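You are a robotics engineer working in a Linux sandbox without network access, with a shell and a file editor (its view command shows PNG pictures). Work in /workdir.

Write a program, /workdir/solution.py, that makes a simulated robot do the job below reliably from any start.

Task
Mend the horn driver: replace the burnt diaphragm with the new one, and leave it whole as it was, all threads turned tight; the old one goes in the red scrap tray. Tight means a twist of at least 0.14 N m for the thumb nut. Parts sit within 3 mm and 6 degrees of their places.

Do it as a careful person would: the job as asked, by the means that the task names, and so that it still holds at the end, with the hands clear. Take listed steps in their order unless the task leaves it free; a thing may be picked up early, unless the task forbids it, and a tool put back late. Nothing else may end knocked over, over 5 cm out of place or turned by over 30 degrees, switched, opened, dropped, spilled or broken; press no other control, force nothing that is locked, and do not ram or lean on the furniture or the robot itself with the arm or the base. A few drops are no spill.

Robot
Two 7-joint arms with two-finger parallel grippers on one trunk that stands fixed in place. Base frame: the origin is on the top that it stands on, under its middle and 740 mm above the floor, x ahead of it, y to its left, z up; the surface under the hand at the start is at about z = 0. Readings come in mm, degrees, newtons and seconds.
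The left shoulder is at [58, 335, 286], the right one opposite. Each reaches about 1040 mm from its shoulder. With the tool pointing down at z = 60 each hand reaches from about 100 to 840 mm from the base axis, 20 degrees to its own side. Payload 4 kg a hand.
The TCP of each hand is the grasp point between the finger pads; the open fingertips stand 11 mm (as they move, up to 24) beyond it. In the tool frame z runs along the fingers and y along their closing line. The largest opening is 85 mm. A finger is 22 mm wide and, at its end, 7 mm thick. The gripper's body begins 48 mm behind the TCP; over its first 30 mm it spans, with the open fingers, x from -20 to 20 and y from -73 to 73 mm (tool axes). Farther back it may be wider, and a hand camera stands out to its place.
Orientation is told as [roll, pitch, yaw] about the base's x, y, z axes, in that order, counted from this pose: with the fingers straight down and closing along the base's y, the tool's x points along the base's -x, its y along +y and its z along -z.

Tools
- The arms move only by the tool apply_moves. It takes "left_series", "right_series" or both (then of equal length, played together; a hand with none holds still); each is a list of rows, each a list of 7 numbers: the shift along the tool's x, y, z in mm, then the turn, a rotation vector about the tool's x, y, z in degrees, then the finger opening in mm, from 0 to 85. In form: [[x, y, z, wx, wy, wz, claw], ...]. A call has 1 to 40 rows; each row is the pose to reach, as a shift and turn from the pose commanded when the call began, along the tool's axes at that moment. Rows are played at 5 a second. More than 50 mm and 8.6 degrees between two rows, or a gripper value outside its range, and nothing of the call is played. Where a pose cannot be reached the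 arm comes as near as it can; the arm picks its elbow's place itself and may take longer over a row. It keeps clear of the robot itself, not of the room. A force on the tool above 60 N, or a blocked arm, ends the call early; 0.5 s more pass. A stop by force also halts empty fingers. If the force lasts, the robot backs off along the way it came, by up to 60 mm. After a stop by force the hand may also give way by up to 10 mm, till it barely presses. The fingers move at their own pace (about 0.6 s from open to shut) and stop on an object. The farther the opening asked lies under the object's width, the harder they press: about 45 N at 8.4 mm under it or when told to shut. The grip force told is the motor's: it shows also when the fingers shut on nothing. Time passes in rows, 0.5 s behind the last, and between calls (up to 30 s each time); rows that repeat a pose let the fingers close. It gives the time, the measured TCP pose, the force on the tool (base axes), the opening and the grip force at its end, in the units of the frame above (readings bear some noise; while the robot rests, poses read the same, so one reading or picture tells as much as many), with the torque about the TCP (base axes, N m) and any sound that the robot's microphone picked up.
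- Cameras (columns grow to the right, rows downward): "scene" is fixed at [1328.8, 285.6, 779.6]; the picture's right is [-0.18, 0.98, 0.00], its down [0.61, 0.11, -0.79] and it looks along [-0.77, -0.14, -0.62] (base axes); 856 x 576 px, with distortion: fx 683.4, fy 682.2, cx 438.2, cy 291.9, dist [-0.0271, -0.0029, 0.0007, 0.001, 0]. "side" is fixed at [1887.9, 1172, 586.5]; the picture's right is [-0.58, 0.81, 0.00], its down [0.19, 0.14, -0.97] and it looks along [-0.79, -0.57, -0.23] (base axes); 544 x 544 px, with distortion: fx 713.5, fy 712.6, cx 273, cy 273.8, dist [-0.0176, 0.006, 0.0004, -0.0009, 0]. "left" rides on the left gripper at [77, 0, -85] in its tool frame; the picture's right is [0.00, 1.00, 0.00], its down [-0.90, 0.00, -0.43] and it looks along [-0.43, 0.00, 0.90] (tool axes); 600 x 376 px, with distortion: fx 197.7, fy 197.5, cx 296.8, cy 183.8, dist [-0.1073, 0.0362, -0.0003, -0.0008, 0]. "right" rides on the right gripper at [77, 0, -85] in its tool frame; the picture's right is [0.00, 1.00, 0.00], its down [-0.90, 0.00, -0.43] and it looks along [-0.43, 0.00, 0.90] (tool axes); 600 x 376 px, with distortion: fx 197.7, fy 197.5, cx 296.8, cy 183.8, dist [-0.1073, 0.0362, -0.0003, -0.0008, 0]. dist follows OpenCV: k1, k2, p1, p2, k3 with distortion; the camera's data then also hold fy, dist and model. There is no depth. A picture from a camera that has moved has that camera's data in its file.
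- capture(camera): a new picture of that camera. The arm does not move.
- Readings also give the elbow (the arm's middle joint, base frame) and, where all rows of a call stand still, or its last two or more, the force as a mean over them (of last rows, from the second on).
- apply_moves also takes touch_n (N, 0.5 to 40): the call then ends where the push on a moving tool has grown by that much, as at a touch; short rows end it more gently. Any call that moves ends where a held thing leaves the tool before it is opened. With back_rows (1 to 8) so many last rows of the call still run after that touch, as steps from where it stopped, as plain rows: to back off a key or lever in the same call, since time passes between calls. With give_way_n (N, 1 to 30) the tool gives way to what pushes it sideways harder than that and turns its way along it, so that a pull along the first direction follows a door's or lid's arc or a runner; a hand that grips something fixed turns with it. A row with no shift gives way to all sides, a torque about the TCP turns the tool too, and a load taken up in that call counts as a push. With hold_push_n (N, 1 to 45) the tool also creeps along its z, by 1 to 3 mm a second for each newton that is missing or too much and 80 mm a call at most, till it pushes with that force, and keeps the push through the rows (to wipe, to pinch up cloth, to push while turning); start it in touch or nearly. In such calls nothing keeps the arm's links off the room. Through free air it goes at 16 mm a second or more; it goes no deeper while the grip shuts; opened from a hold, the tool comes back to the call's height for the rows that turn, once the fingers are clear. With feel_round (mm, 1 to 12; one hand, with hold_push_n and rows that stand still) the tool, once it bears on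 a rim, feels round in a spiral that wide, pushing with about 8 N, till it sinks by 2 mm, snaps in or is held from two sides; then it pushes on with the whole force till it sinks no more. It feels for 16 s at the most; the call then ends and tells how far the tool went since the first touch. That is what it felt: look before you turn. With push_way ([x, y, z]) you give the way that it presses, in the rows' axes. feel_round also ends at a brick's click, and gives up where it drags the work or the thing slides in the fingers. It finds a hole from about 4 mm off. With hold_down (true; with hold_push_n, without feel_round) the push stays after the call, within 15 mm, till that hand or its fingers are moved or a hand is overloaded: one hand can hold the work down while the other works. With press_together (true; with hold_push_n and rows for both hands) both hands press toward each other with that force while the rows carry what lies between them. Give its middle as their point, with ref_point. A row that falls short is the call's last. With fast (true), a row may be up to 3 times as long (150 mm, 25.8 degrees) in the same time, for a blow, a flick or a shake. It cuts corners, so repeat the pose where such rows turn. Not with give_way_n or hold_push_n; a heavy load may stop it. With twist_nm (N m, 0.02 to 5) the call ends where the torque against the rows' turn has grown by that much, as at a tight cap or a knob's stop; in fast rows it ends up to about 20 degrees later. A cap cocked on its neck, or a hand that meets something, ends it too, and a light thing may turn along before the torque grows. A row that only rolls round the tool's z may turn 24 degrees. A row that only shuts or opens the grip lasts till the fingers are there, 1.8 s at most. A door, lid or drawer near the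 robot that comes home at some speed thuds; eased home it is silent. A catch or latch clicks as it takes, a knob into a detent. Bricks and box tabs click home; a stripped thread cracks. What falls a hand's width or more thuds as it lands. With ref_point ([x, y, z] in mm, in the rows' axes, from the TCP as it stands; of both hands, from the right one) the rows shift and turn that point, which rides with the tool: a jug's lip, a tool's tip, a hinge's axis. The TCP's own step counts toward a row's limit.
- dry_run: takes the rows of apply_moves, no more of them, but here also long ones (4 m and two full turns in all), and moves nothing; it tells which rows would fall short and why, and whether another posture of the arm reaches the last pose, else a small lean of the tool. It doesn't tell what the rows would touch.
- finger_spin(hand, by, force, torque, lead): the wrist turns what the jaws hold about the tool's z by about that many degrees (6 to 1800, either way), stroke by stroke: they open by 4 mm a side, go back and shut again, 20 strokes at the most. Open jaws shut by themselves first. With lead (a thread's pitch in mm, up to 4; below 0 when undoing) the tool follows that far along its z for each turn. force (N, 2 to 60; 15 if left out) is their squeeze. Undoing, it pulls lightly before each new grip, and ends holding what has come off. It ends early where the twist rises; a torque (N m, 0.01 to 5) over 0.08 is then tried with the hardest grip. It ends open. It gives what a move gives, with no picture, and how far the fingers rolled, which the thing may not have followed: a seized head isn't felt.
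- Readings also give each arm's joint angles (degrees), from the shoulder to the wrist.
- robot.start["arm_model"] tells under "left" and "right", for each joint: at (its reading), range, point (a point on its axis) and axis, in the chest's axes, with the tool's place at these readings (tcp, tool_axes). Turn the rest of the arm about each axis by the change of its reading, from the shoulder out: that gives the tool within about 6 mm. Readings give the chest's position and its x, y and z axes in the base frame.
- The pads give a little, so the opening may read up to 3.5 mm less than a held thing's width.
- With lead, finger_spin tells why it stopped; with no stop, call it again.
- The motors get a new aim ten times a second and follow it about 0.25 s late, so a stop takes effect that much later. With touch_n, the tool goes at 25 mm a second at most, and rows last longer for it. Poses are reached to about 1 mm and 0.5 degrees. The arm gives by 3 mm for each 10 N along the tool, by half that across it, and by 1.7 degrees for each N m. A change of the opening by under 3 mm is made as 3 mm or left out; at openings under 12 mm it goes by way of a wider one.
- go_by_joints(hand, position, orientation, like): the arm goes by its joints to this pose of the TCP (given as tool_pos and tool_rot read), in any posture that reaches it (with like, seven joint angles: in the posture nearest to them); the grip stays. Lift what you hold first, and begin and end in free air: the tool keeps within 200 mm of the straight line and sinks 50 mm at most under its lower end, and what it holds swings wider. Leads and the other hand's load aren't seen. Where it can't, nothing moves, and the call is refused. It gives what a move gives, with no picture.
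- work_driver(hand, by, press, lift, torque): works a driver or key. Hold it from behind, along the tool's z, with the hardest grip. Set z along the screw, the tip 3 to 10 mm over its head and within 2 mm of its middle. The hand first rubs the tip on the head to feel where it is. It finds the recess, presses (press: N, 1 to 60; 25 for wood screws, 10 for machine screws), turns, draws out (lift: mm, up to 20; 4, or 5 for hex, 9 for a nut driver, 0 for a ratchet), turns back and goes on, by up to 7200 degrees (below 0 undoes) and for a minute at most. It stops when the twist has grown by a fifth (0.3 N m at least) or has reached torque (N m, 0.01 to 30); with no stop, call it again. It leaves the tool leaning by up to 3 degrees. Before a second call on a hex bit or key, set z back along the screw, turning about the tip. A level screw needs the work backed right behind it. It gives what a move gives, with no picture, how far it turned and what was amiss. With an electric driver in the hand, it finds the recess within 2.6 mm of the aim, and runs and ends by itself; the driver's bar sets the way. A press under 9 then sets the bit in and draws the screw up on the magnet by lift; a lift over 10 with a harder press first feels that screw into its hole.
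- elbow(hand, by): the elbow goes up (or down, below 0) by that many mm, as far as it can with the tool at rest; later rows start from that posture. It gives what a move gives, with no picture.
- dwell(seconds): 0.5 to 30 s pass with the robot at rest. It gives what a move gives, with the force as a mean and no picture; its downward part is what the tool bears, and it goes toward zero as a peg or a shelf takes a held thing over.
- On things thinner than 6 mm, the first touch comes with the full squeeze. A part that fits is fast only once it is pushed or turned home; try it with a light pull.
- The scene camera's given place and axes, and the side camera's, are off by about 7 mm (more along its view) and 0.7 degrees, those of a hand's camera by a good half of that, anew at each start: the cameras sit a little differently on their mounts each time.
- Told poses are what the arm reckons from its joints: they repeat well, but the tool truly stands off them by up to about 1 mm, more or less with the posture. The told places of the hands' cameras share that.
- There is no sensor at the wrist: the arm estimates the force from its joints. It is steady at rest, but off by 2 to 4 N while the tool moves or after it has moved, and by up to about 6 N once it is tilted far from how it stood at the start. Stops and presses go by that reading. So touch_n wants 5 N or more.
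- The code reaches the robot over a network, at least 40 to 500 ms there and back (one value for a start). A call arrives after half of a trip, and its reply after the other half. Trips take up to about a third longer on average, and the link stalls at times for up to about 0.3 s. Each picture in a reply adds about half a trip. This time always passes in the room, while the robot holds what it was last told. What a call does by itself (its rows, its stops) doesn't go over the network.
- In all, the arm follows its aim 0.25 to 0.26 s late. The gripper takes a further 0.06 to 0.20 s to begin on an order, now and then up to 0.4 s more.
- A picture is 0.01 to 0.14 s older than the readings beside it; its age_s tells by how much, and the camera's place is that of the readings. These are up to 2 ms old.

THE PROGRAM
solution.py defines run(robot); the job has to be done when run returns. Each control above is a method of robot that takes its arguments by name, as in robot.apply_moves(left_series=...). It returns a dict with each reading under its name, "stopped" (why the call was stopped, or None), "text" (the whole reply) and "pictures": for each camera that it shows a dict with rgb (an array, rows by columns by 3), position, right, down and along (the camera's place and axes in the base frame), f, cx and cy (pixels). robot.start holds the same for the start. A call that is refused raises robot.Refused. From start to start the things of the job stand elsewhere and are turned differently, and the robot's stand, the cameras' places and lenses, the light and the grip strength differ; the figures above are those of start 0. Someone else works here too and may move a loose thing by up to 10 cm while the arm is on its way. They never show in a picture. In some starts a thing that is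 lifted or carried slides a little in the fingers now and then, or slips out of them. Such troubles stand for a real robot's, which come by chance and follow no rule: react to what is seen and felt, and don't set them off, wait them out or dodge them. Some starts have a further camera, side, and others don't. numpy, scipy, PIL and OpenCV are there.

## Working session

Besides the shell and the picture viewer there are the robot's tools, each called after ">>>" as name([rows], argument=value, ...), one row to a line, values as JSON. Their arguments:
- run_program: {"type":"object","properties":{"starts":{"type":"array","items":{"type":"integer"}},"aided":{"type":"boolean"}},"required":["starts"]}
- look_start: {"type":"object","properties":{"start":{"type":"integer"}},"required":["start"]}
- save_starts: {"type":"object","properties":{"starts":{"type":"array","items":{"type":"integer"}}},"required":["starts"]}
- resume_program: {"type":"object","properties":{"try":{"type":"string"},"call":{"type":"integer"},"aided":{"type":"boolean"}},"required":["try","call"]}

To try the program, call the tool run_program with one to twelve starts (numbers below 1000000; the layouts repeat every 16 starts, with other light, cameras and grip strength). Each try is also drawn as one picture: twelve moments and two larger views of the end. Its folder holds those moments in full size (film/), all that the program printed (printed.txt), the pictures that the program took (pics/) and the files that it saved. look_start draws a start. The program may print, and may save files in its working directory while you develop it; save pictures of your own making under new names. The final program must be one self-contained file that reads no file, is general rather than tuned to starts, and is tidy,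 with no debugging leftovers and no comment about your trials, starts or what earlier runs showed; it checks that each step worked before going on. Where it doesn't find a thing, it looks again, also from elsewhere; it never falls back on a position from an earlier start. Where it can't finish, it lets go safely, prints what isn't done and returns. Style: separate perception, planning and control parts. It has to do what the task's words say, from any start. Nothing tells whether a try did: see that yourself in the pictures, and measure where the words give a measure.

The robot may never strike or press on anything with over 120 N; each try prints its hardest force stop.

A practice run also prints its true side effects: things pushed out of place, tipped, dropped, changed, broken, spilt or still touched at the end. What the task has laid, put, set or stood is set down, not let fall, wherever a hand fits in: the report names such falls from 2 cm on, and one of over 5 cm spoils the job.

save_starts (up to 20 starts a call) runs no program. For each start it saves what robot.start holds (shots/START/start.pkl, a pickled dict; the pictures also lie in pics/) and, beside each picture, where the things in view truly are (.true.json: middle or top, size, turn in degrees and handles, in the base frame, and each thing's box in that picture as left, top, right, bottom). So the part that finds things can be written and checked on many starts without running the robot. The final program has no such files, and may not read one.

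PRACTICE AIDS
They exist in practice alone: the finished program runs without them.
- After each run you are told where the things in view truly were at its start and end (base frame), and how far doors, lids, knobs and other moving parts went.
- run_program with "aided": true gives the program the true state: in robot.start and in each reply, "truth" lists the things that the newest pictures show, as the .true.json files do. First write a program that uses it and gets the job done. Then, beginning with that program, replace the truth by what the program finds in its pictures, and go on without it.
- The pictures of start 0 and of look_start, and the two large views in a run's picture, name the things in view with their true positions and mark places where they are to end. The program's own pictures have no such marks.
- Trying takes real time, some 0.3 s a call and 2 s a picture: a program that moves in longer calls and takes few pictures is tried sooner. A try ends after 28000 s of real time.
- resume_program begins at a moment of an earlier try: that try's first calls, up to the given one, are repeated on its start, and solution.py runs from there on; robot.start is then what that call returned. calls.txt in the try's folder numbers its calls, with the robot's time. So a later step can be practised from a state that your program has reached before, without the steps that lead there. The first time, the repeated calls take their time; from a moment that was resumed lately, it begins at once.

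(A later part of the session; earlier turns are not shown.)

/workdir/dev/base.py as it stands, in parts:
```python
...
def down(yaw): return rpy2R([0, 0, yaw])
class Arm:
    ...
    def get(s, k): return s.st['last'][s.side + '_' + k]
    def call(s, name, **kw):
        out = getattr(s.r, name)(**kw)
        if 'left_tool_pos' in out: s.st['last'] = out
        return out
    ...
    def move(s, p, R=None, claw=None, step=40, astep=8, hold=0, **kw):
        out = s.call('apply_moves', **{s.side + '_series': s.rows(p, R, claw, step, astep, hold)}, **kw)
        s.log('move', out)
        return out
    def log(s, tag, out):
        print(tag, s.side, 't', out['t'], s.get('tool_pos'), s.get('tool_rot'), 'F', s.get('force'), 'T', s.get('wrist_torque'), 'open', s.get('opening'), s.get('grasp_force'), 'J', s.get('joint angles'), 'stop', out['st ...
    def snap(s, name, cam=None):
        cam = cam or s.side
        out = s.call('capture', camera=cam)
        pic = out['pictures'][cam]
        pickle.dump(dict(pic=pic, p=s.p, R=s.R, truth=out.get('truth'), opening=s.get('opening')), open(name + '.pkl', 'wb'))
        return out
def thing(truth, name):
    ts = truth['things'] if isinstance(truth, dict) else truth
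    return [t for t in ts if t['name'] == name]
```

```bash
cd /workdir; ls -R runs/002_start0 | head -60; head -c 4500 runs/002_start0/printed.txt | tail -c 3000; cat runs/002_start0/calls.txt | cut -c1-200 | head
```

```text
runs/002_start0:
calls.txt
d110.pkl
d160.pkl
d280.pkl
film
film.png
leaf0.pkl
leaf1.pkl
n150.pkl
n50.pkl
n80.pkl
pics
pins.pkl
printed.txt
solution.py

runs/002_start0/film:
00_0s.png
01_5s.png
02_5s.png
03_12s.png
04_12s.png
05_18s.png
06_18s.png
07_23s.png
08_23s.png
09_28s.png
10_28s.png
11_29s.png

runs/002_start0/pics:
000_left.json
000_left.png
000_right.json
000_right.png
000_scene.json
000_scene.png
000_side.json
000_side.png
002_left.json
002_left.png
004_left.json
004_left.png
007_left.json
007_left.png
012_right.json
012_right.png
014_right.json
014_right.png
018_right.json
018_right.png
020_right.json
020_right.png
022_right.json
022_right.png
026_right.json
026_right.png
1, -0.1] F [1.5, 0.1, 0.2] T [-0.02, 0.2, -0.07] open 85.3 0.0 J [9.5, 1.3, 18.7, 110.6, -0.3, 68.0, -170.6] stop None []
t: 2.1
left_tool_pos: [361.7, 375.2, 280.1]
left_tool_rot: [0.1, -0.1, -0.1]
left_force: [1.5, 0.1, 0.2]
left_wrist_torque: [-0.02, 0.2, -0.07]
left_opening: 85.3
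left_grasp_force: 0.0
left_joint angles: [9.5, 1.3, 18.7, 110.6, -0.3, 68.0, -170.6]
left_elbow: [72.0, 334.1, 706.0]
right_tool_pos: [369.7, 71.2, 358.4]
right_tool_rot: [0.1, -0.1, 0.0]
right_force: [0.0, 0.0, 0.0]
right_wrist_torque: [-0.01, -0.01, 0.01]
right_opening: 85.3
right_grasp_force: 0.1
right_joint angles: [53.1, 27.1, 1.6, 61.4, -0.7, 91.4, 128.3]
right_elbow: [180.0, -180.0, 659.8]
left joints allow a turn about the tool's z of: [340.0, 0.0]
chest position: [0.1, -0.1, 285.8]
chest axes: [[1.0, 0.0, 0.0], [0.0, 1.0, 0.0], [0.0, 0.0, 1.0]]
taken
dict_keys(['stopped', 'text', 'taken', 'truth', 'pictures'])
move left t 3.9 [382.3, 375.3, 160.3] [0.0, 0.1, 0.1] F [0.0, -0.7, 0.5] T [0.17, -0.17, 0.08] open 85.3 0.1 J [7.1, 14.5, 18.5, 121.4, -6.4, 45.1, -164.6] stop None []
move left t 5.4 [381.4, 374.5, 109.6] [0.0, 0.1, 0.0] F [-0.1, -1.0, 2.1] T [0.13, 0.04, 0.02] open 85.3 0.0 J [5.3, 20.9, 17.0, 125.7, -10.6, 34.8, -160.6] stop None []
move left t 7.0 [382.1, 375.4, 200.3] [0.0, -0.1, 0.0] F [1.1, -0.6, -0.1] T [-0.03, 0.13, -0.02] open 85.3 0.0 J [9.4, 10.1, 20.5, 117.7, -4.4, 52.8, -166.5] stop None []
move right t 9.6 [399.5, -250.3, 349.9] [0.3, -0.1, 0.0] F [-0.6, -0.4, 0.3] T [-0.01, 0.05, -0.07] open 85.3 0.1 J [21.5, 4.8, 9.7, 93.5, -1.1, 81.6, 168.3] stop None []
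move right t 12.3 [560.5, -199.6, 221.0] [45.0, 0.0, 0.2] F [0.2, -2.7, 1.5] T [0.13, -0.1, -0.11] open 85.3 0.1 J [-42.3, 53.1, -62.2, 87.1, 0.2, 56.6, 175.5] stop None []
move right t 15.4 [585.8, -137.8, 224.6] [20.7, -21.2, 53.8] F [0.1, -0.5, 0.6] T [0.01, -0.14, -0.08] open 85.3 0.1 J [-13.3, 93.4, -140.5, 72.7, 88.9, 114.8, 175.3] stop None []
move right t 18.2 [599.9, -250.3, 231.7] [-0.2, -0.4, -0.2] F [0.4, 0.0, 2.4] T [-0.05, 0.09, -0.13] open 85.3 0.0 J [-22.6, 64.7, -93.7, 69.6, 67.6, 101.6, 129.7] stop None []
move right t 20.1 [733.0, -316.2, 148.6] [-0.3, -0.1, 0.1] F [2.1, -1.1, 1.3] T [0.08, 0.46, -0.01] open 85.3 0.0 J [-14.1, 74.8, -84.9, 37.2, 77.0, 99.1, 156.7] stop None []
move right t 21.6 [733.8, -318.0, 81.0] [-0.3, -0.3, 0.1] F [-0.1, -0.4, 0.7] T [-0.06, -0.02, -0.22] open 85.3 0.0 J [-16.5, 80.1, -84.6, 43.3, 79.7, 93.5, 153.4] stop None []
move right t 23.1 [732.2, -318.1, 49.5] [-0.3, -0.2, 0.1] F [0.0, 0.9, 0.1] T [-0.13, 0.0, -0.02] open 85.3 0.0 J [-17.3, 82.2, -83.1, 45.5, 80.0, 90.6, 152.2] stop None []
move right t 24.5 [733.1, -317.9, 119.6] [-0.3, -0.2, 0.1] F [-0.3, -0.3, 0.8] T [0.13, 0.06, -0.03] open 85.3 0.1 J [-15.6, 77.1, -85.3, 40.7, 78.4, 96.6, 154.9] stop None []
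move right t 28.2 [301.2, -379.9, 80.0] [-0.3, -0.2, 0.1] F [0.7, -1.0, -0.1] T [0.14, 0.04, 0.07] open 85.3 0.0 J [-61.6, 70.4, -99.1, 139.3, 70.6, 81.2, 102.4] stop None []
1 2.1 s apply_moves
2 2.3 s capture
3 3.9 s apply_moves
4 4.2 s capture
5 5.4 s apply_moves
6 5.6 s capture
7 7.0 s apply_moves
8 9.6 s apply_moves
9 12.3 s apply_moves
10 12.6 s capture
```

View /workdir/runs/002_start0/film.png

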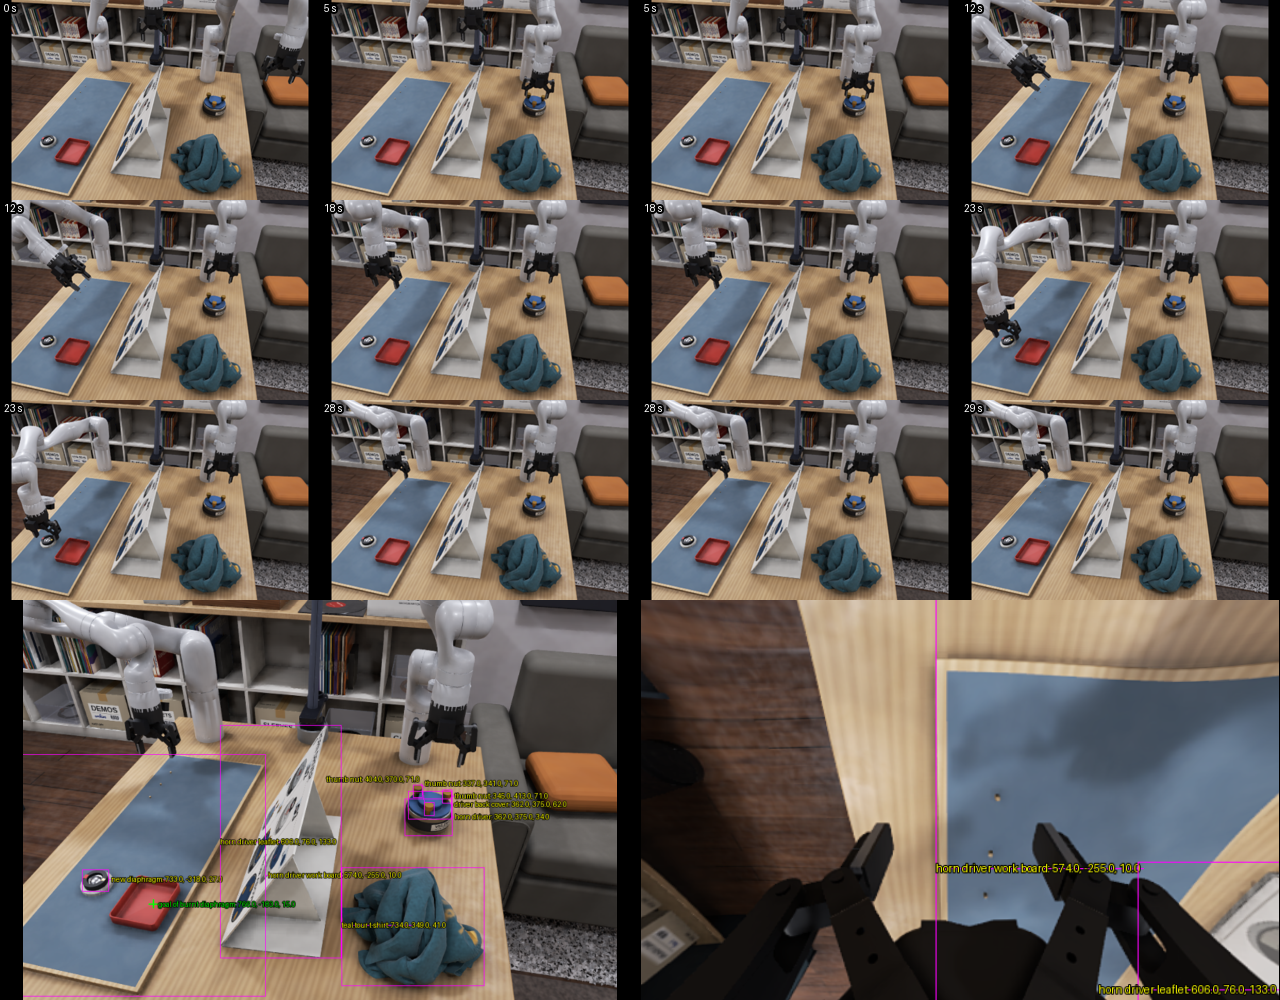

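```bash
cd /workdir/runs/002_start0/pics; python3 -c "
import cv2,numpy as np
def L(n): return cv2.imread(n+'.png')
a=cv2.resize(L('012_right'),None,fx=2.5,fy=2.5,interpolation=cv2.INTER_CUBIC)
b=cv2.resize(L('014_right'),None,fx=2.5,fy=2.5,interpolation=cv2.INTER_CUBIC)
cv2.imwrite('/tmp/a.png',np.vstack([a,b]))
a=cv2.resize(L('007_left')[:300,150:450],None,fx=3,fy=3,interpolation=cv2.INTER_CUBIC)
b=cv2.resize(L('022_right')[:300,150:450],None,fx=3,fy=3,interpolation=cv2.INTER_CUBIC)
cv2.imwrite('/tmp/b.png',np.hstack([a,b]))
a=cv2.imread('/workdir/shots/9/pics/000_scene.png')[190:500,360:620]
cv2.imwrite('/tmp/c.png',cv2.resize(a,None,fx=4,fy=4,interpolation=cv2.INTER_CUBIC))
"
```

```text
(no output)
```

View /tmp/a.png

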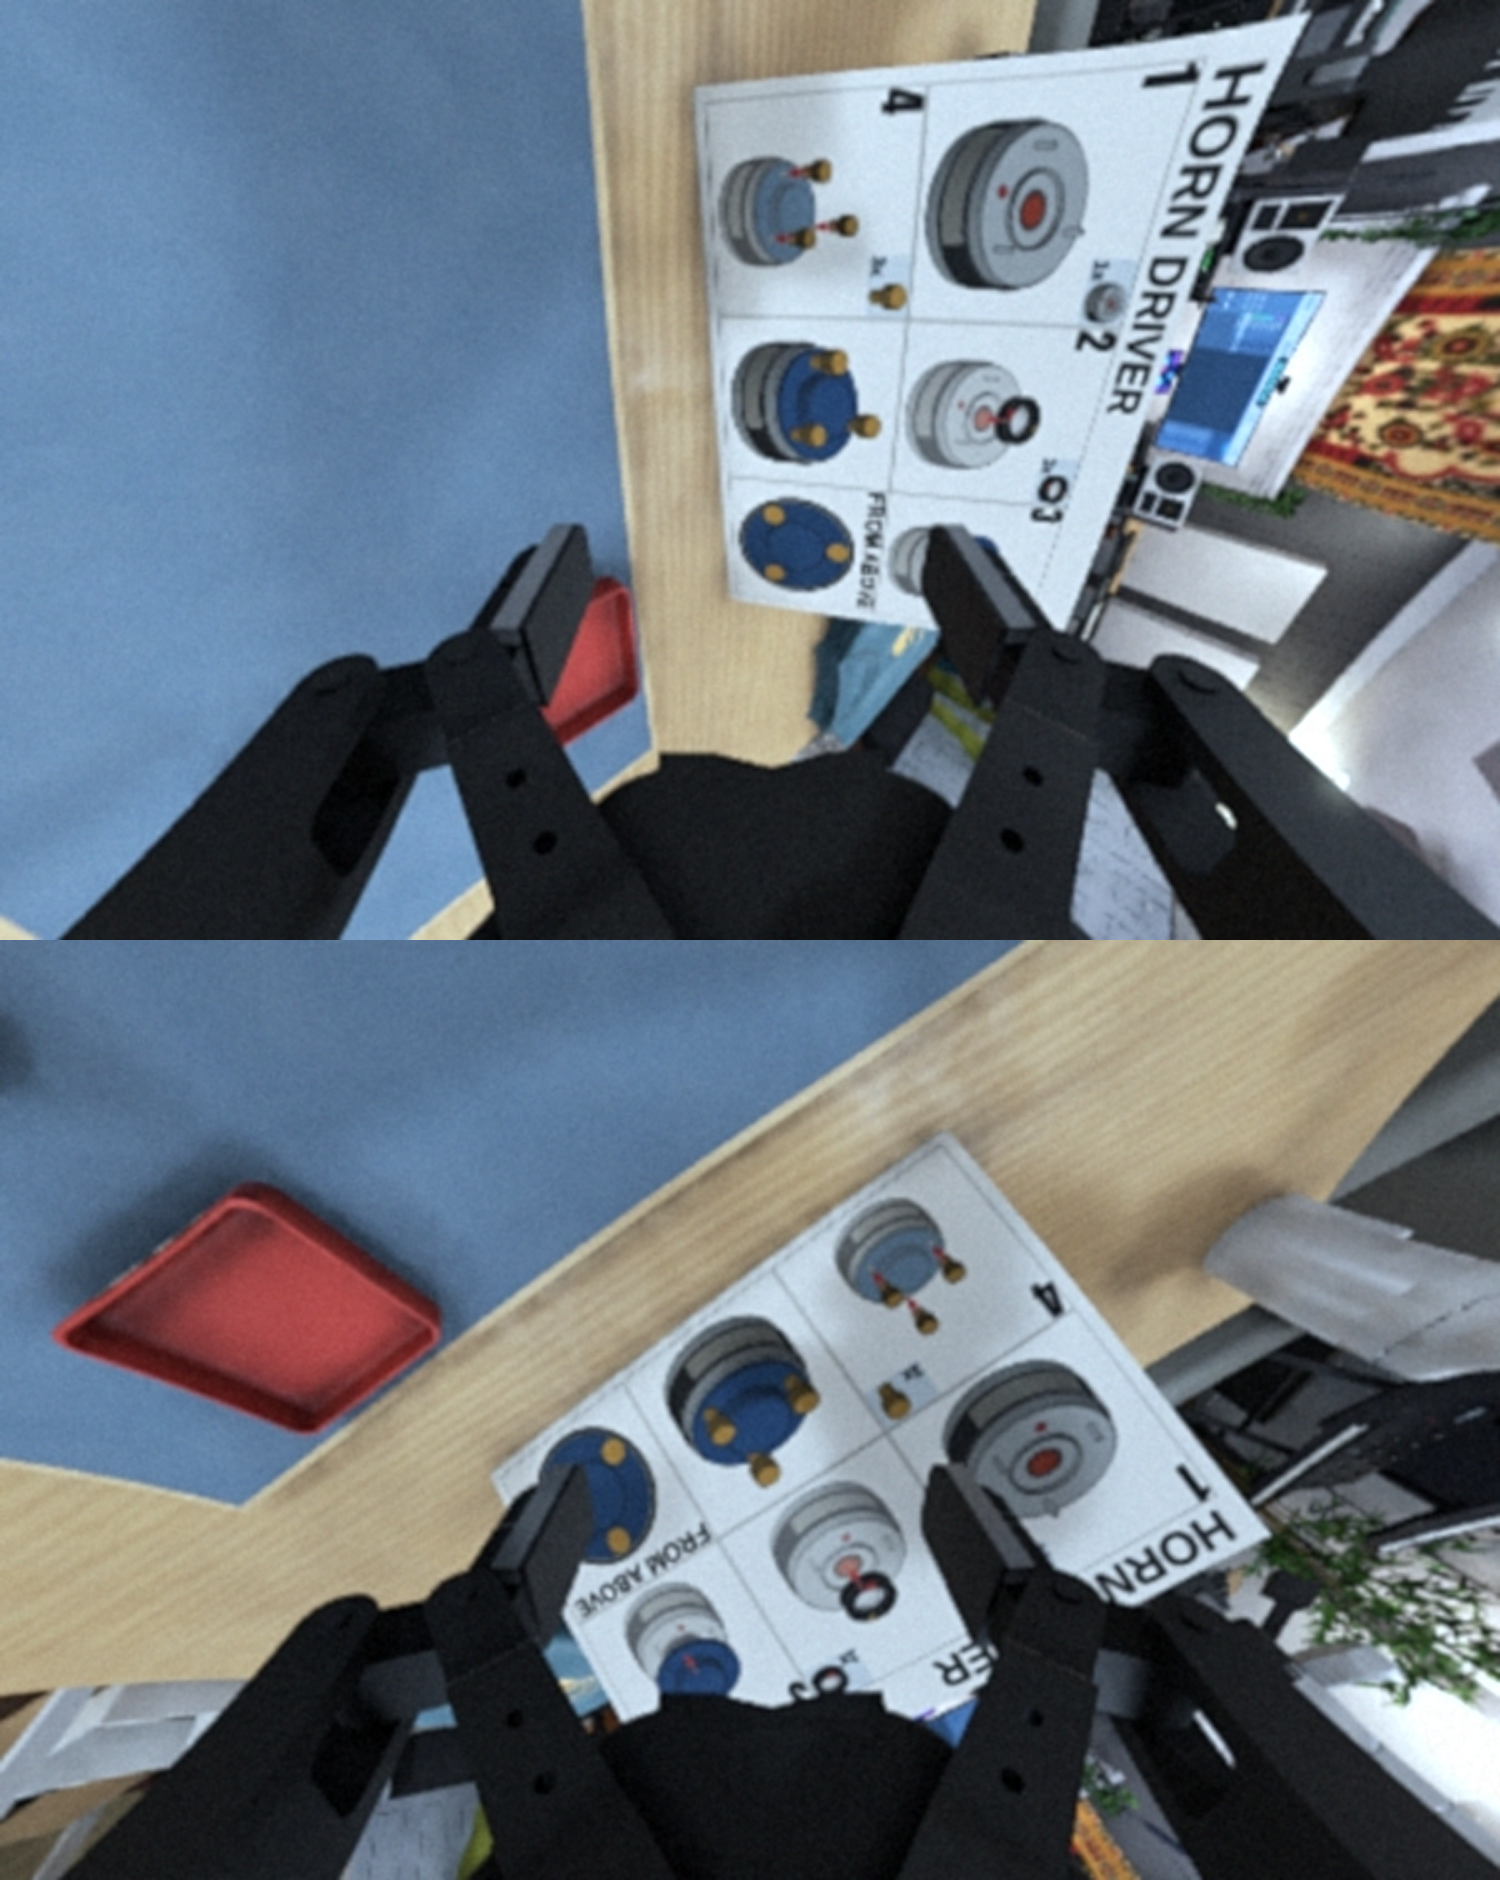

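View /tmp/b.png

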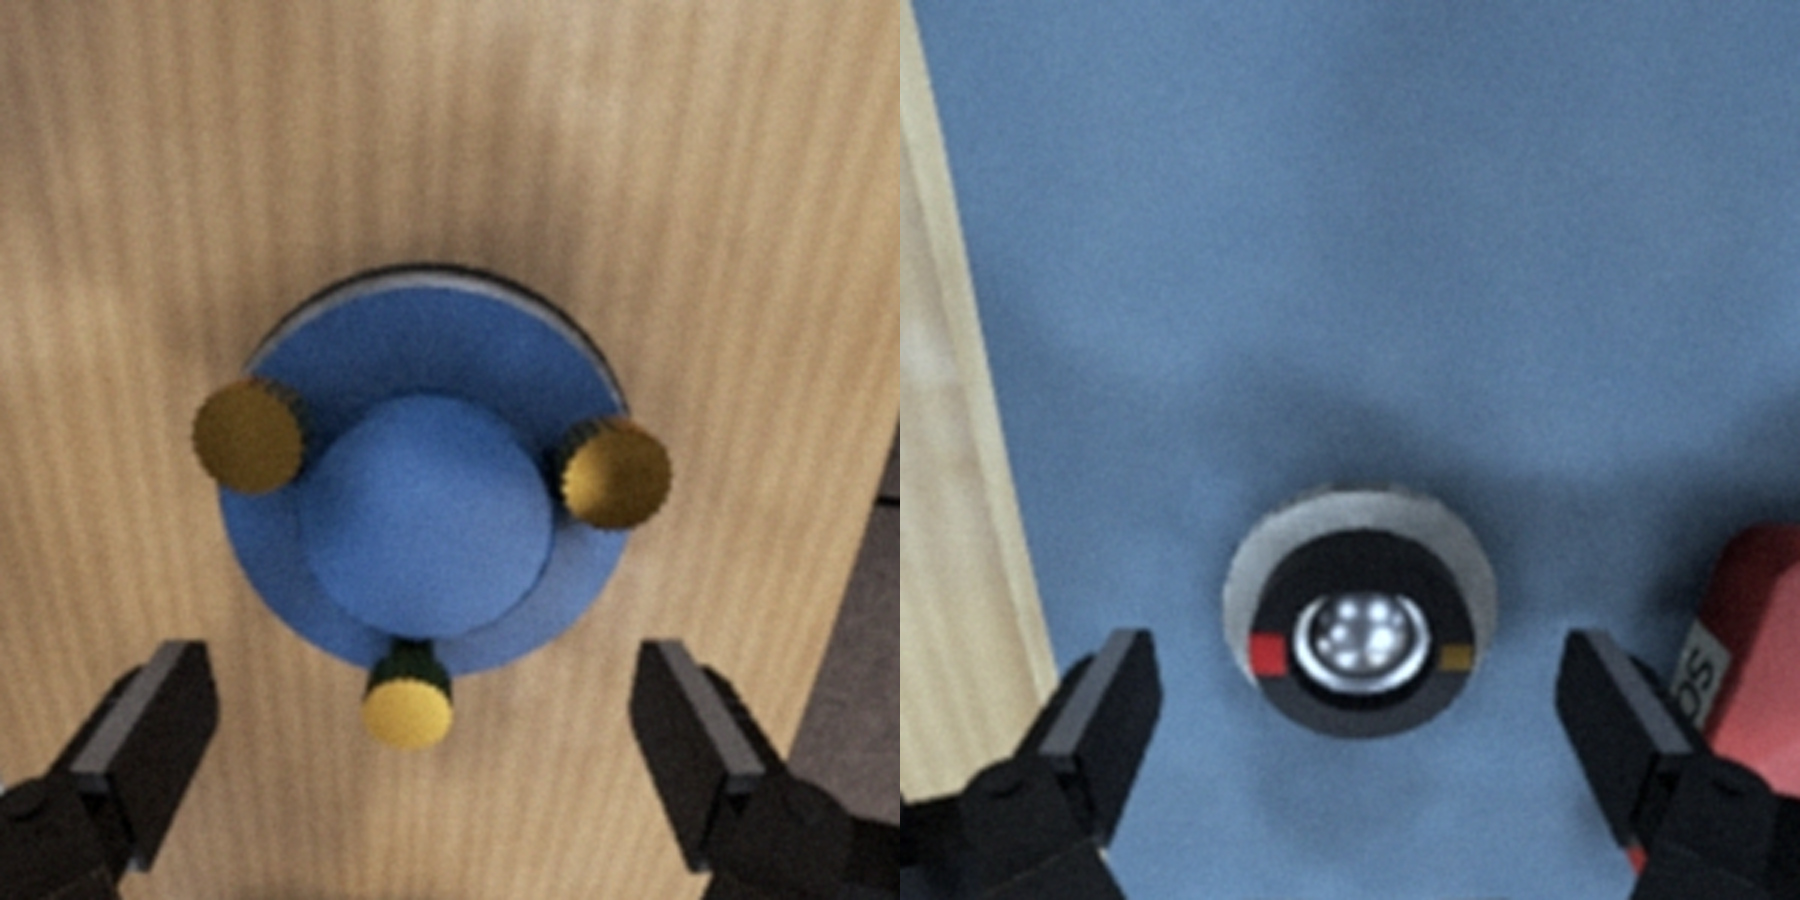

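View /tmp/c.png

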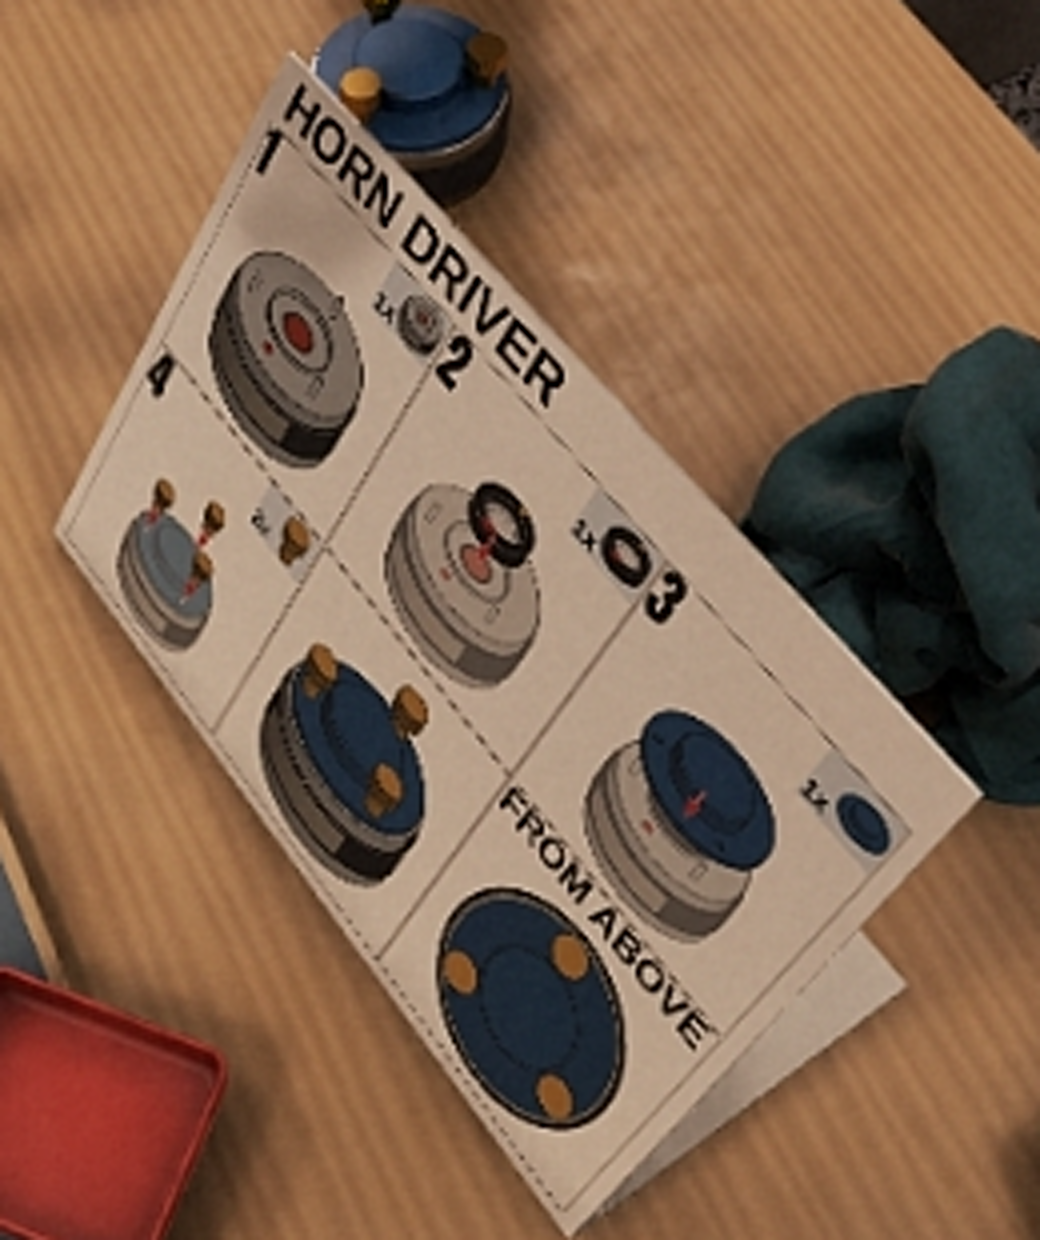

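```bash
cd /workdir; cat dev/base.py > solution.py; cat >> solution.py <<'EOF'
def short(T): return [(t['name'], t.get('centre'), t.get('yaw'), t.get('tilt'), t.get('foot_top_z')) for t in T['things'] if 'nut' in t['name'] or 'diaph' in t['name'] or t['name'] in ('horn driver','driver back cover')] if isinstance(T, dict) else short({'things': T})
def run(robot):
    st = {'last': robot.start}
    L, R = Arm(robot, 'left', st), Arm(robot, 'right', st)
    T = robot.start['truth']
    drv = np.array(thing(T, 'horn driver')[0]['centre'])
    yaw = thing(T, 'horn driver')[0]['yaw']
    nuts = [drv[:2] + 42 * np.array([np.cos(a), np.sin(a)]) for a in np.radians(yaw + np.array([90, 210, 330]))]
    L.move([drv[0], drv[1], 200], down(-30))
    for k, y in enumerate([-30, -120, -210, -300]):
        L.move([drv[0], drv[1], 115], down(y)); L.move([drv[0], drv[1], 115], down(y)); L.snap(f'cal{k}')
    # touch table
    L.move([drv[0], drv[1], 130], down(-170))
    L.move([drv[0]-20, drv[1]-150, 130], down(-170))
    for w in (85, 50, 22):
        L.move([drv[0]-20, drv[1]-150, 35], down(-170), claw=w, hold=2)
        o = L.move([drv[0]-20, drv[1]-150, 0], down(-170), step=2, touch_n=5); print(o['text'][:200])
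        o = L.call('dwell', seconds=0.5); L.log('dwell', o)
    L.move([drv[0]-20, drv[1]-150, 130], down(-170), claw=36)
    n = nuts[0]
    L.move([*n, 130], down(-170)); L.snap('n0_130')
    L.move([*n, 98], down(-170)); L.move([*n, 98], down(-170)); L.snap('n0_98')
    for k in range(4):
        o = L.call('finger_spin', hand='left', by=-720, force=20, lead=-1.0, torque=0.5); L.log('spin', o); print(o['text'])
        o = L.snap(f'spun{k}'); print(short(o['truth']))
        if L.get('grasp_force') > 3: break
    L.move(L.p + [0, 0, 30], claw=15); o = L.snap('lifted'); print(short(o['truth']))
EOF
```

```text
(no output)
```

>>> run_program(starts=[0], aided=true)

```text
start 0: the program ran to its end; ended at 260 s after 40 calls; force stops 0; side effects: w thumb0 is still touched; picture: runs/003_start0/film.png
truly, at the start (base frame, mm): horn driver middle [362.0, 375.0, 34.0], turned 144.0 degrees; new diaphragm middle [733.0, -318.0, 27.0], turned -1.0 degrees; driver back cover middle [362.0, 375.0, 62.0], turned 144.0 degrees; thumb nut middle [337.0, 341.0, 71.0], turned 144.0 degrees; thumb nut middle [404.0, 370.0, 71.0], turned 144.0 degrees; thumb nut middle [345.0, 413.0, 71.0], turned 144.0 degrees; red scrap tray top [766.0, -183.0, 15.0], turned -2.0 degrees; horn driver leaflet middle [606.0, 76.0, 133.0], turned 4.0 degrees; teal tour t-shirt middle [734.0, 349.0, 41.0], its own corners (two of the hem, then the upper outer ends) [[690.0, 213.0, 2.0], [716.0, 349.0, 1.0], [811.0, 263.0, 3.0], [655.0, 279.0, 1.0]], the middle of its top edge [743.0, 488.0, 9.0], 13% lying open
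truly, at the end (base frame, mm): horn driver middle [362.0, 375.0, 34.0], turned 143.0 degrees; new diaphragm middle [733.0, -318.0, 27.0], turned -1.0 degrees; driver back cover middle [362.0, 375.0, 62.0], turned 143.0 degrees; thumb nut middle [336.0, 341.0, 111.0], turned -5.0 degrees; thumb nut middle [403.0, 370.0, 71.0], turned 144.0 degrees; thumb nut middle [345.0, 413.0, 71.0], turned 144.0 degrees; red scrap tray top [766.0, -183.0, 15.0], turned -2.0 degrees; horn driver leaflet middle [606.0, 76.0, 133.0], turned 4.0 degrees; teal tour t-shirt middle [734.0, 349.0, 41.0], its own corners (two of the hem, then the upper outer ends) [[690.0, 213.0, 2.0], [716.0, 349.0, 1.0], [811.0, 263.0, 3.0], [655.0, 279.0, 1.0]], the middle of its top edge [743.0, 488.0, 9.0], 13% lying open
.1, 1.4, 61.4, -0.6, 91.3, 128.3]
right_elbow: [179.9, -179.9, 659.8]
chest position: [0.1, -0.1, 285.8]
chest axes: [[1.0, 0.0, 0.0], [0.0, 1.0, 0.0], [0.0, 0.0, 1.0]]
fingers rolled: -720.0
strokes: 5
[('horn driver', [362.0, 375.0, 34.0], 143.0, 0, [0.0, 67.0]), ('new diaphragm', [733.0, -318.0, 27.0], -1.0, 0, [20.0, 33.0]), ('driver back cover', [362.0, 375.0, 62.0], 143.0, 0, [52.0, 71.0]), ('thumb nut', [336.0, 341.0, 76.0], 145.0, 0, [62.0, 90.0]), ('thumb nut', [403.0, 370.0, 71.0], 144.0, 0, [57.0, 85.0]), ('thumb nut', [345.0, 413.0, 71.0], 144.0, 0, [57.0, 85.0])]
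spin left t 257.4 [335.7, 340.8, 108.1] [-0.6, -0.5, 39.9] F [0.5, -1.3, -0.1] T [0.21, -0.13, -0.02] open 21.2 45.3 J [51.4, 30.6, 74.4, 135.9, -45.4, 44.2, -163.6] stop it has come off its thread and is still held []
t: 257.4
left_tool_pos: [335.7, 340.8, 108.1]
left_tool_rot: [-0.6, -0.5, 39.9]
left_force: [0.5, -1.3, -0.1]
left_wrist_torque: [0.21, -0.13, -0.02]
left_opening: 21.2
left_grasp_force: 45.3
left_joint angles: [51.4, 30.6, 74.4, 135.9, -45.4, 44.2, -163.6]
left_elbow: [205.0, 165.0, 645.0]
right_tool_pos: [369.7, 71.3, 358.4]
right_tool_rot: [0.1, -0.1, 0.0]
right_force: [0.4, 0.2, -0.7]
right_wrist_torque: [-0.07, 0.09, 0.02]
right_opening: 85.3
right_grasp_force: 0.0
right_joint angles: [53.0, 27.1, 1.4, 61.4, -0.6, 91.3, 128.3]
right_elbow: [179.9, -179.9, 659.8]
chest position: [0.1, -0.1, 285.8]
chest axes: [[1.0, 0.0, 0.0], [0.0, 1.0, 0.0], [0.0, 0.0, 1.0]]
fingers rolled: -210.0
strokes: 2
stopped: it has come off its thread and is still held
[('horn driver', [362.0, 375.0, 34.0], 143.0, 0, [0.0, 67.0]), ('new diaphragm', [733.0, -318.0, 27.0], -1.0, 0, [20.0, 33.0]), ('driver back cover', [362.0, 375.0, 62.0], 143.0, 0, [52.0, 71.0]), ('thumb nut', [336.0, 341.0, 81.0], -5.0, 1, [66.0, 95.0]), ('thumb nut', [403.0, 370.0, 71.0], 144.0, 0, [57.0, 85.0]), ('thumb nut', [345.0, 413.0, 71.0], 144.0, 0, [57.0, 85.0])]
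move left t 259.1 [335.4, 340.9, 138.6] [-0.6, -0.5, 39.9] F [0.5, -1.0, -0.7] T [0.08, 0.06, 0.04] open 21.2 28.2 J [59.4, 30.9, 86.6, 133.3, -41.3, 52.0, -165.2] stop None []
[('horn driver', [362.0, 375.0, 34.0], 143.0, 0, [0.0, 67.0]), ('new diaphragm', [733.0, -318.0, 27.0], -1.0, 0, [20.0, 33.0]), ('driver back cover', [362.0, 375.0, 62.0], 143.0, 0, [52.0, 71.0]), ('thumb nut', [336.0, 341.0, 111.0], -5.0, 1, [97.0, 126.0]), ('thumb nut', [403.0, 370.0, 71.0], 144.0, 0, [57.0, 85.0]), ('thumb nut', [345.0, 413.0, 71.0], 144.0, 0, [57.0, 85.0])]
```

```bash
cd /workdir/runs/003_start0; grep -E "^(move|spin|dwell|\[\(|fingers|strokes|stopped)" printed.txt | cut -c1-330; python3 -c "
import cv2,numpy as np,pickle
def L(n): return cv2.resize(pickle.load(open(n+'.pkl','rb'))['pic']['rgb'][40:340,150:450,::-1],None,fx=2,fy=2,interpolation=cv2.INTER_CUBIC)
cv2.imwrite('/tmp/a.png',np.vstack([np.hstack([L('cal0'),L('cal1'),L('n0_130')]),np.hstack([L('n0_98'),L('spun0'),L('lifted')])]))
"
```

```text
move left t 2.1 [362.1, 374.8, 199.8] [0.3, 0.1, -30.1] F [1.2, -0.4, 0.6] T [-0.02, 0.3, 0.05] open 85.3 0.0 J [5.2, 7.6, 15.2, 120.7, -2.2, 51.9, -138.6] stop None []
move left t 3.5 [362.2, 375.1, 115.2] [-0.4, -0.1, -29.9] F [-1.7, 0.6, 0.5] T [-0.07, -0.39, 0.12] open 85.3 0.1 J [2.2, 18.2, 14.0, 128.3, -8.3, 34.5, -132.0] stop None []
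move left t 4.5 [362.2, 375.3, 114.7] [0.0, 0.2, -30.0] F [-0.6, 1.4, 0.2] T [-0.19, -0.21, 0.08] open 85.3 0.0 J [2.9, 18.2, 14.3, 128.5, -7.7, 34.2, -133.0] stop None []
move left t 7.9 [362.0, 374.3, 115.6] [0.0, 0.2, -120.2] F [-0.4, 0.1, 0.7] T [-0.1, -0.06, -0.16] open 85.3 0.1 J [-16.2, 18.4, -9.5, 128.0, 5.7, 33.8, -57.4] stop None []
move left t 8.8 [361.5, 375.3, 114.5] [0.3, -0.2, -120.1] F [-0.3, -0.1, 1.4] T [-0.08, -0.06, -0.17] open 85.3 0.0 J [-17.1, 18.5, -9.8, 128.1, 5.0, 33.5, -56.4] stop None []
move left t 12.4 [362.4, 374.8, 115.2] [-0.1, 0.1, 150.2] F [0.6, 0.2, -1.0] T [-0.1, 0.08, 0.12] open 85.3 0.1 J [-35.3, 21.9, -33.7, 127.3, 20.7, 35.9, 16.3] stop None []
move left t 13.3 [362.2, 374.8, 115.4] [-0.1, 0.1, 150.4] F [0.6, 0.2, -1.0] T [-0.09, 0.07, 0.13] open 85.3 0.0 J [-35.3, 21.9, -33.7, 127.3, 20.6, 36.0, 16.2] stop None []
move left t 16.8 [361.7, 374.8, 115.1] [0.4, 0.1, 59.7] F [0.4, -1.2, 0.2] T [0.04, 0.0, -0.02] open 85.3 0.1 J [-51.8, 31.1, -59.1, 126.5, 39.7, 44.2, 86.1] stop None []
move left t 17.7 [362.0, 375.5, 115.2] [-0.1, 0.1, 60.1] F [0.1, -0.3, 1.3] T [-0.14, -0.05, -0.07] open 85.3 0.0 J [-52.5, 30.9, -59.2, 126.8, 39.7, 43.4, 86.1] stop None []
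move left t 22.2 [362.0, 375.0, 129.8] [0.0, 0.2, -170.1] F [0.2, 0.6, 0.4] T [-0.15, -0.04, -0.11] open 85.3 0.2 J [-29.1, 18.0, -25.1, 126.4, 12.4, 37.6, -14.6] stop None []
move left t 23.7 [341.6, 224.0, 129.7] [-0.5, -0.2, -170.0] F [1.1, 1.4, 0.6] T [-0.22, 0.29, -0.01] open 85.3 0.0 J [-0.9, 18.1, -26.5, 126.7, 13.4, 38.2, -45.2] stop None []
move left t 25.5 [342.4, 225.7, 35.1] [0.2, 0.0, -169.9] F [-0.1, 0.7, -0.5] T [0.01, 0.14, -0.03] open 85.3 0.2 J [8.5, 32.0, -15.1, 133.1, 26.8, 17.4, -57.1] stop None []
move left t 29.1 [342.2, 224.8, 10.9] [0.1, 0.0, -169.9] F [0.3, -0.1, 0.8] T [-0.11, 0.21, 0.1] open 85.3 0.4 J [12.5, 35.9, -10.0, 133.8, 28.7, 12.0, -59.0] stop stopped in row 15 (left hand): the force on the tool changed by as much as was asked; the commanded pose now lies on the row's line, as far along as the tool got []
dwell left t 30.3 [342.3, 224.9, 10.9] [0.2, 0.0, -169.9] F [0.2, 0.0, 0.9] T [-0.08, 0.21, 0.1] open 85.3 0.6 J [12.5, 35.9, -10.0, 133.9, 28.8, 12.0, -58.9] stop None []
move left t 31.6 [341.4, 225.3, 34.9] [0.2, 0.0, -169.9] F [1.2, 0.7, 1.1] T [-0.18, 0.06, -0.17] open 50.4 0.1 J [9.0, 32.0, -14.6, 133.2, 26.4, 17.2, -56.9] stop None []
move left t 34.3 [342.4, 224.0, 20.9] [0.1, 0.0, -169.9] F [0.9, -0.7, 3.0] T [0.04, 0.12, 0.18] open 50.4 0.5 J [11.3, 34.3, -11.9, 133.4, 27.5, 14.4, -58.0] stop stopped in row 10 (left hand): the force on the tool changed by as much as was asked; the commanded pose now lies on the row's line, as far along as the tool got []
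dwell left t 35.5 [342.1, 225.1, 21.0] [0.2, 0.0, -169.9] F [0.8, -0.1, 2.4] T [-0.01, 0.07, 0.17] open 50.4 0.1 J [11.1, 34.3, -11.9, 133.6, 27.6, 14.2, -57.9] stop None []
move left t 36.8 [342.1, 224.5, 34.8] [-0.3, 0.0, -170.4] F [1.3, -0.7, -0.3] T [0.07, 0.17, -0.09] open 22.3 0.0 J [9.8, 32.0, -14.2, 132.8, 26.3, 17.8, -56.7] stop None []
move left t 39.0 [342.1, 224.6, 24.2] [-0.3, 0.0, -170.4] F [0.5, -0.9, 2.0] T [0.22, 0.1, 0.01] open 22.3 0.1 J [11.4, 33.8, -12.2, 133.2, 27.2, 15.4, -57.5] stop stopped in row 8 (left hand): the force on the tool changed by as much as was asked; the commanded pose now lies on the row's line, as far along as the tool got []
dwell left t 40.3 [342.3, 224.6, 24.2] [-0.3, 0.0, -170.4] F [0.6, -1.1, 1.6] T [0.24, 0.12, 0.01] open 22.3 0.0 J [11.4, 33.8, -12.1, 133.2, 27.2, 15.5, -57.5] stop None []
move left t 41.6 [340.8, 225.6, 129.4] [0.2, 0.2, -170.1] F [0.5, -0.6, -0.4] T [-0.05, 0.09, -0.02] open 36.4 0.0 J [-2.3, 17.7, -27.5, 127.4, 13.4, 37.3, -44.5] stop None []
move left t 43.1 [337.4, 341.4, 130.2] [0.0, 0.0, -169.7] F [-0.4, -1.3, 1.4] T [0.04, -0.03, -0.05] open 36.4 0.0 J [-23.4, 14.9, -24.7, 130.8, 10.4, 36.1, -19.3] stop None []
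move left t 44.4 [336.8, 340.3, 97.9] [0.0, -0.3, -170.1] F [-0.1, -0.2, 0.9] T [-0.11, -0.05, 0.14] open 36.4 0.0 J [-19.9, 20.0, -21.7, 133.3, 15.0, 29.1, -23.7] stop None []
move left t 45.3 [337.4, 341.5, 98.0] [0.0, 0.3, -170.1] F [0.3, -1.0, 0.5] T [0.03, -0.03, 0.08] open 36.4 0.0 J [-19.9, 19.8, -21.5, 133.7, 15.3, 28.4, -23.8] stop None []
spin left t 105.0 [337.3, 341.0, 100.0] [0.0, 0.0, 10.1] F [0.6, -0.5, 2.7] T [-0.04, -0.04, -0.01] open 32.0 0.0 J [40.6, 24.6, 56.3, 135.4, -36.1, 35.9, -146.4] stop None []
fingers rolled: -720.0
strokes: 5
[('horn driver', [362.0, 375.0, 34.0], 143.0, 0, [0.0, 67.0]), ('new diaphragm', [733.0, -318.0, 27.0], -1.0, 0, [20.0, 33.0]), ('driver back cover', [362.0, 375.0, 62.0], 143.0, 0, [52.0, 71.0]), ('thumb nut', [337.0, 341.0, 73.0], 144.0, 0, [59.0, 87.0]), ('thumb nut', [403.0, 370.0, 71.0], 143.0, 0, [57.0, 85.0]), ('thumb nut
spin left t 171.8 [336.1, 340.8, 101.3] [-0.2, 0.2, 9.9] F [0.5, 0.3, 0.2] T [0.01, -0.03, 0.0] open 32.0 0.0 J [41.6, 24.8, 58.0, 135.3, -36.7, 36.9, -145.2] stop None []
fingers rolled: -720.0
strokes: 5
[('horn driver', [362.0, 375.0, 34.0], 143.0, 0, [0.0, 67.0]), ('new diaphragm', [733.0, -318.0, 27.0], -1.0, 0, [20.0, 33.0]), ('driver back cover', [362.0, 375.0, 62.0], 143.0, 0, [52.0, 71.0]), ('thumb nut', [337.0, 341.0, 74.0], 144.0, 0, [60.0, 88.0]), ('thumb nut', [403.0, 370.0, 71.0], 144.0, 0, [57.0, 85.0]), ('thumb nut
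spin left t 238.2 [337.0, 341.0, 103.3] [-0.4, -0.4, 9.9] F [0.7, -0.1, 0.9] T [0.06, 0.12, 0.04] open 32.0 0.1 J [41.3, 24.0, 57.7, 135.6, -36.5, 36.3, -145.3] stop None []
fingers rolled: -720.0
strokes: 5
[('horn driver', [362.0, 375.0, 34.0], 143.0, 0, [0.0, 67.0]), ('new diaphragm', [733.0, -318.0, 27.0], -1.0, 0, [20.0, 33.0]), ('driver back cover', [362.0, 375.0, 62.0], 143.0, 0, [52.0, 71.0]), ('thumb nut', [336.0, 341.0, 76.0], 145.0, 0, [62.0, 90.0]), ('thumb nut', [403.0, 370.0, 71.0], 144.0, 0, [57.0, 85.0]), ('thumb nut
spin left t 257.4 [335.7, 340.8, 108.1] [-0.6, -0.5, 39.9] F [0.5, -1.3, -0.1] T [0.21, -0.13, -0.02] open 21.2 45.3 J [51.4, 30.6, 74.4, 135.9, -45.4, 44.2, -163.6] stop it has come off its thread and is still held []
fingers rolled: -210.0
strokes: 2
stopped: it has come off its thread and is still held
[('horn driver', [362.0, 375.0, 34.0], 143.0, 0, [0.0, 67.0]), ('new diaphragm', [733.0, -318.0, 27.0], -1.0, 0, [20.0, 33.0]), ('driver back cover', [362.0, 375.0, 62.0], 143.0, 0, [52.0, 71.0]), ('thumb nut', [336.0, 341.0, 81.0], -5.0, 1, [66.0, 95.0]), ('thumb nut', [403.0, 370.0, 71.0], 144.0, 0, [57.0, 85.0]), ('thumb nut'
move left t 259.1 [335.4, 340.9, 138.6] [-0.6, -0.5, 39.9] F [0.5, -1.0, -0.7] T [0.08, 0.06, 0.04] open 21.2 28.2 J [59.4, 30.9, 86.6, 133.3, -41.3, 52.0, -165.2] stop None []
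[('horn driver', [362.0, 375.0, 34.0], 143.0, 0, [0.0, 67.0]), ('new diaphragm', [733.0, -318.0, 27.0], -1.0, 0, [20.0, 33.0]), ('driver back cover', [362.0, 375.0, 62.0], 143.0, 0, [52.0, 71.0]), ('thumb nut', [336.0, 341.0, 111.0], -5.0, 1, [97.0, 126.0]), ('thumb nut', [403.0, 370.0, 71.0], 144.0, 0, [57.0, 85.0]), ('thumb nu
```

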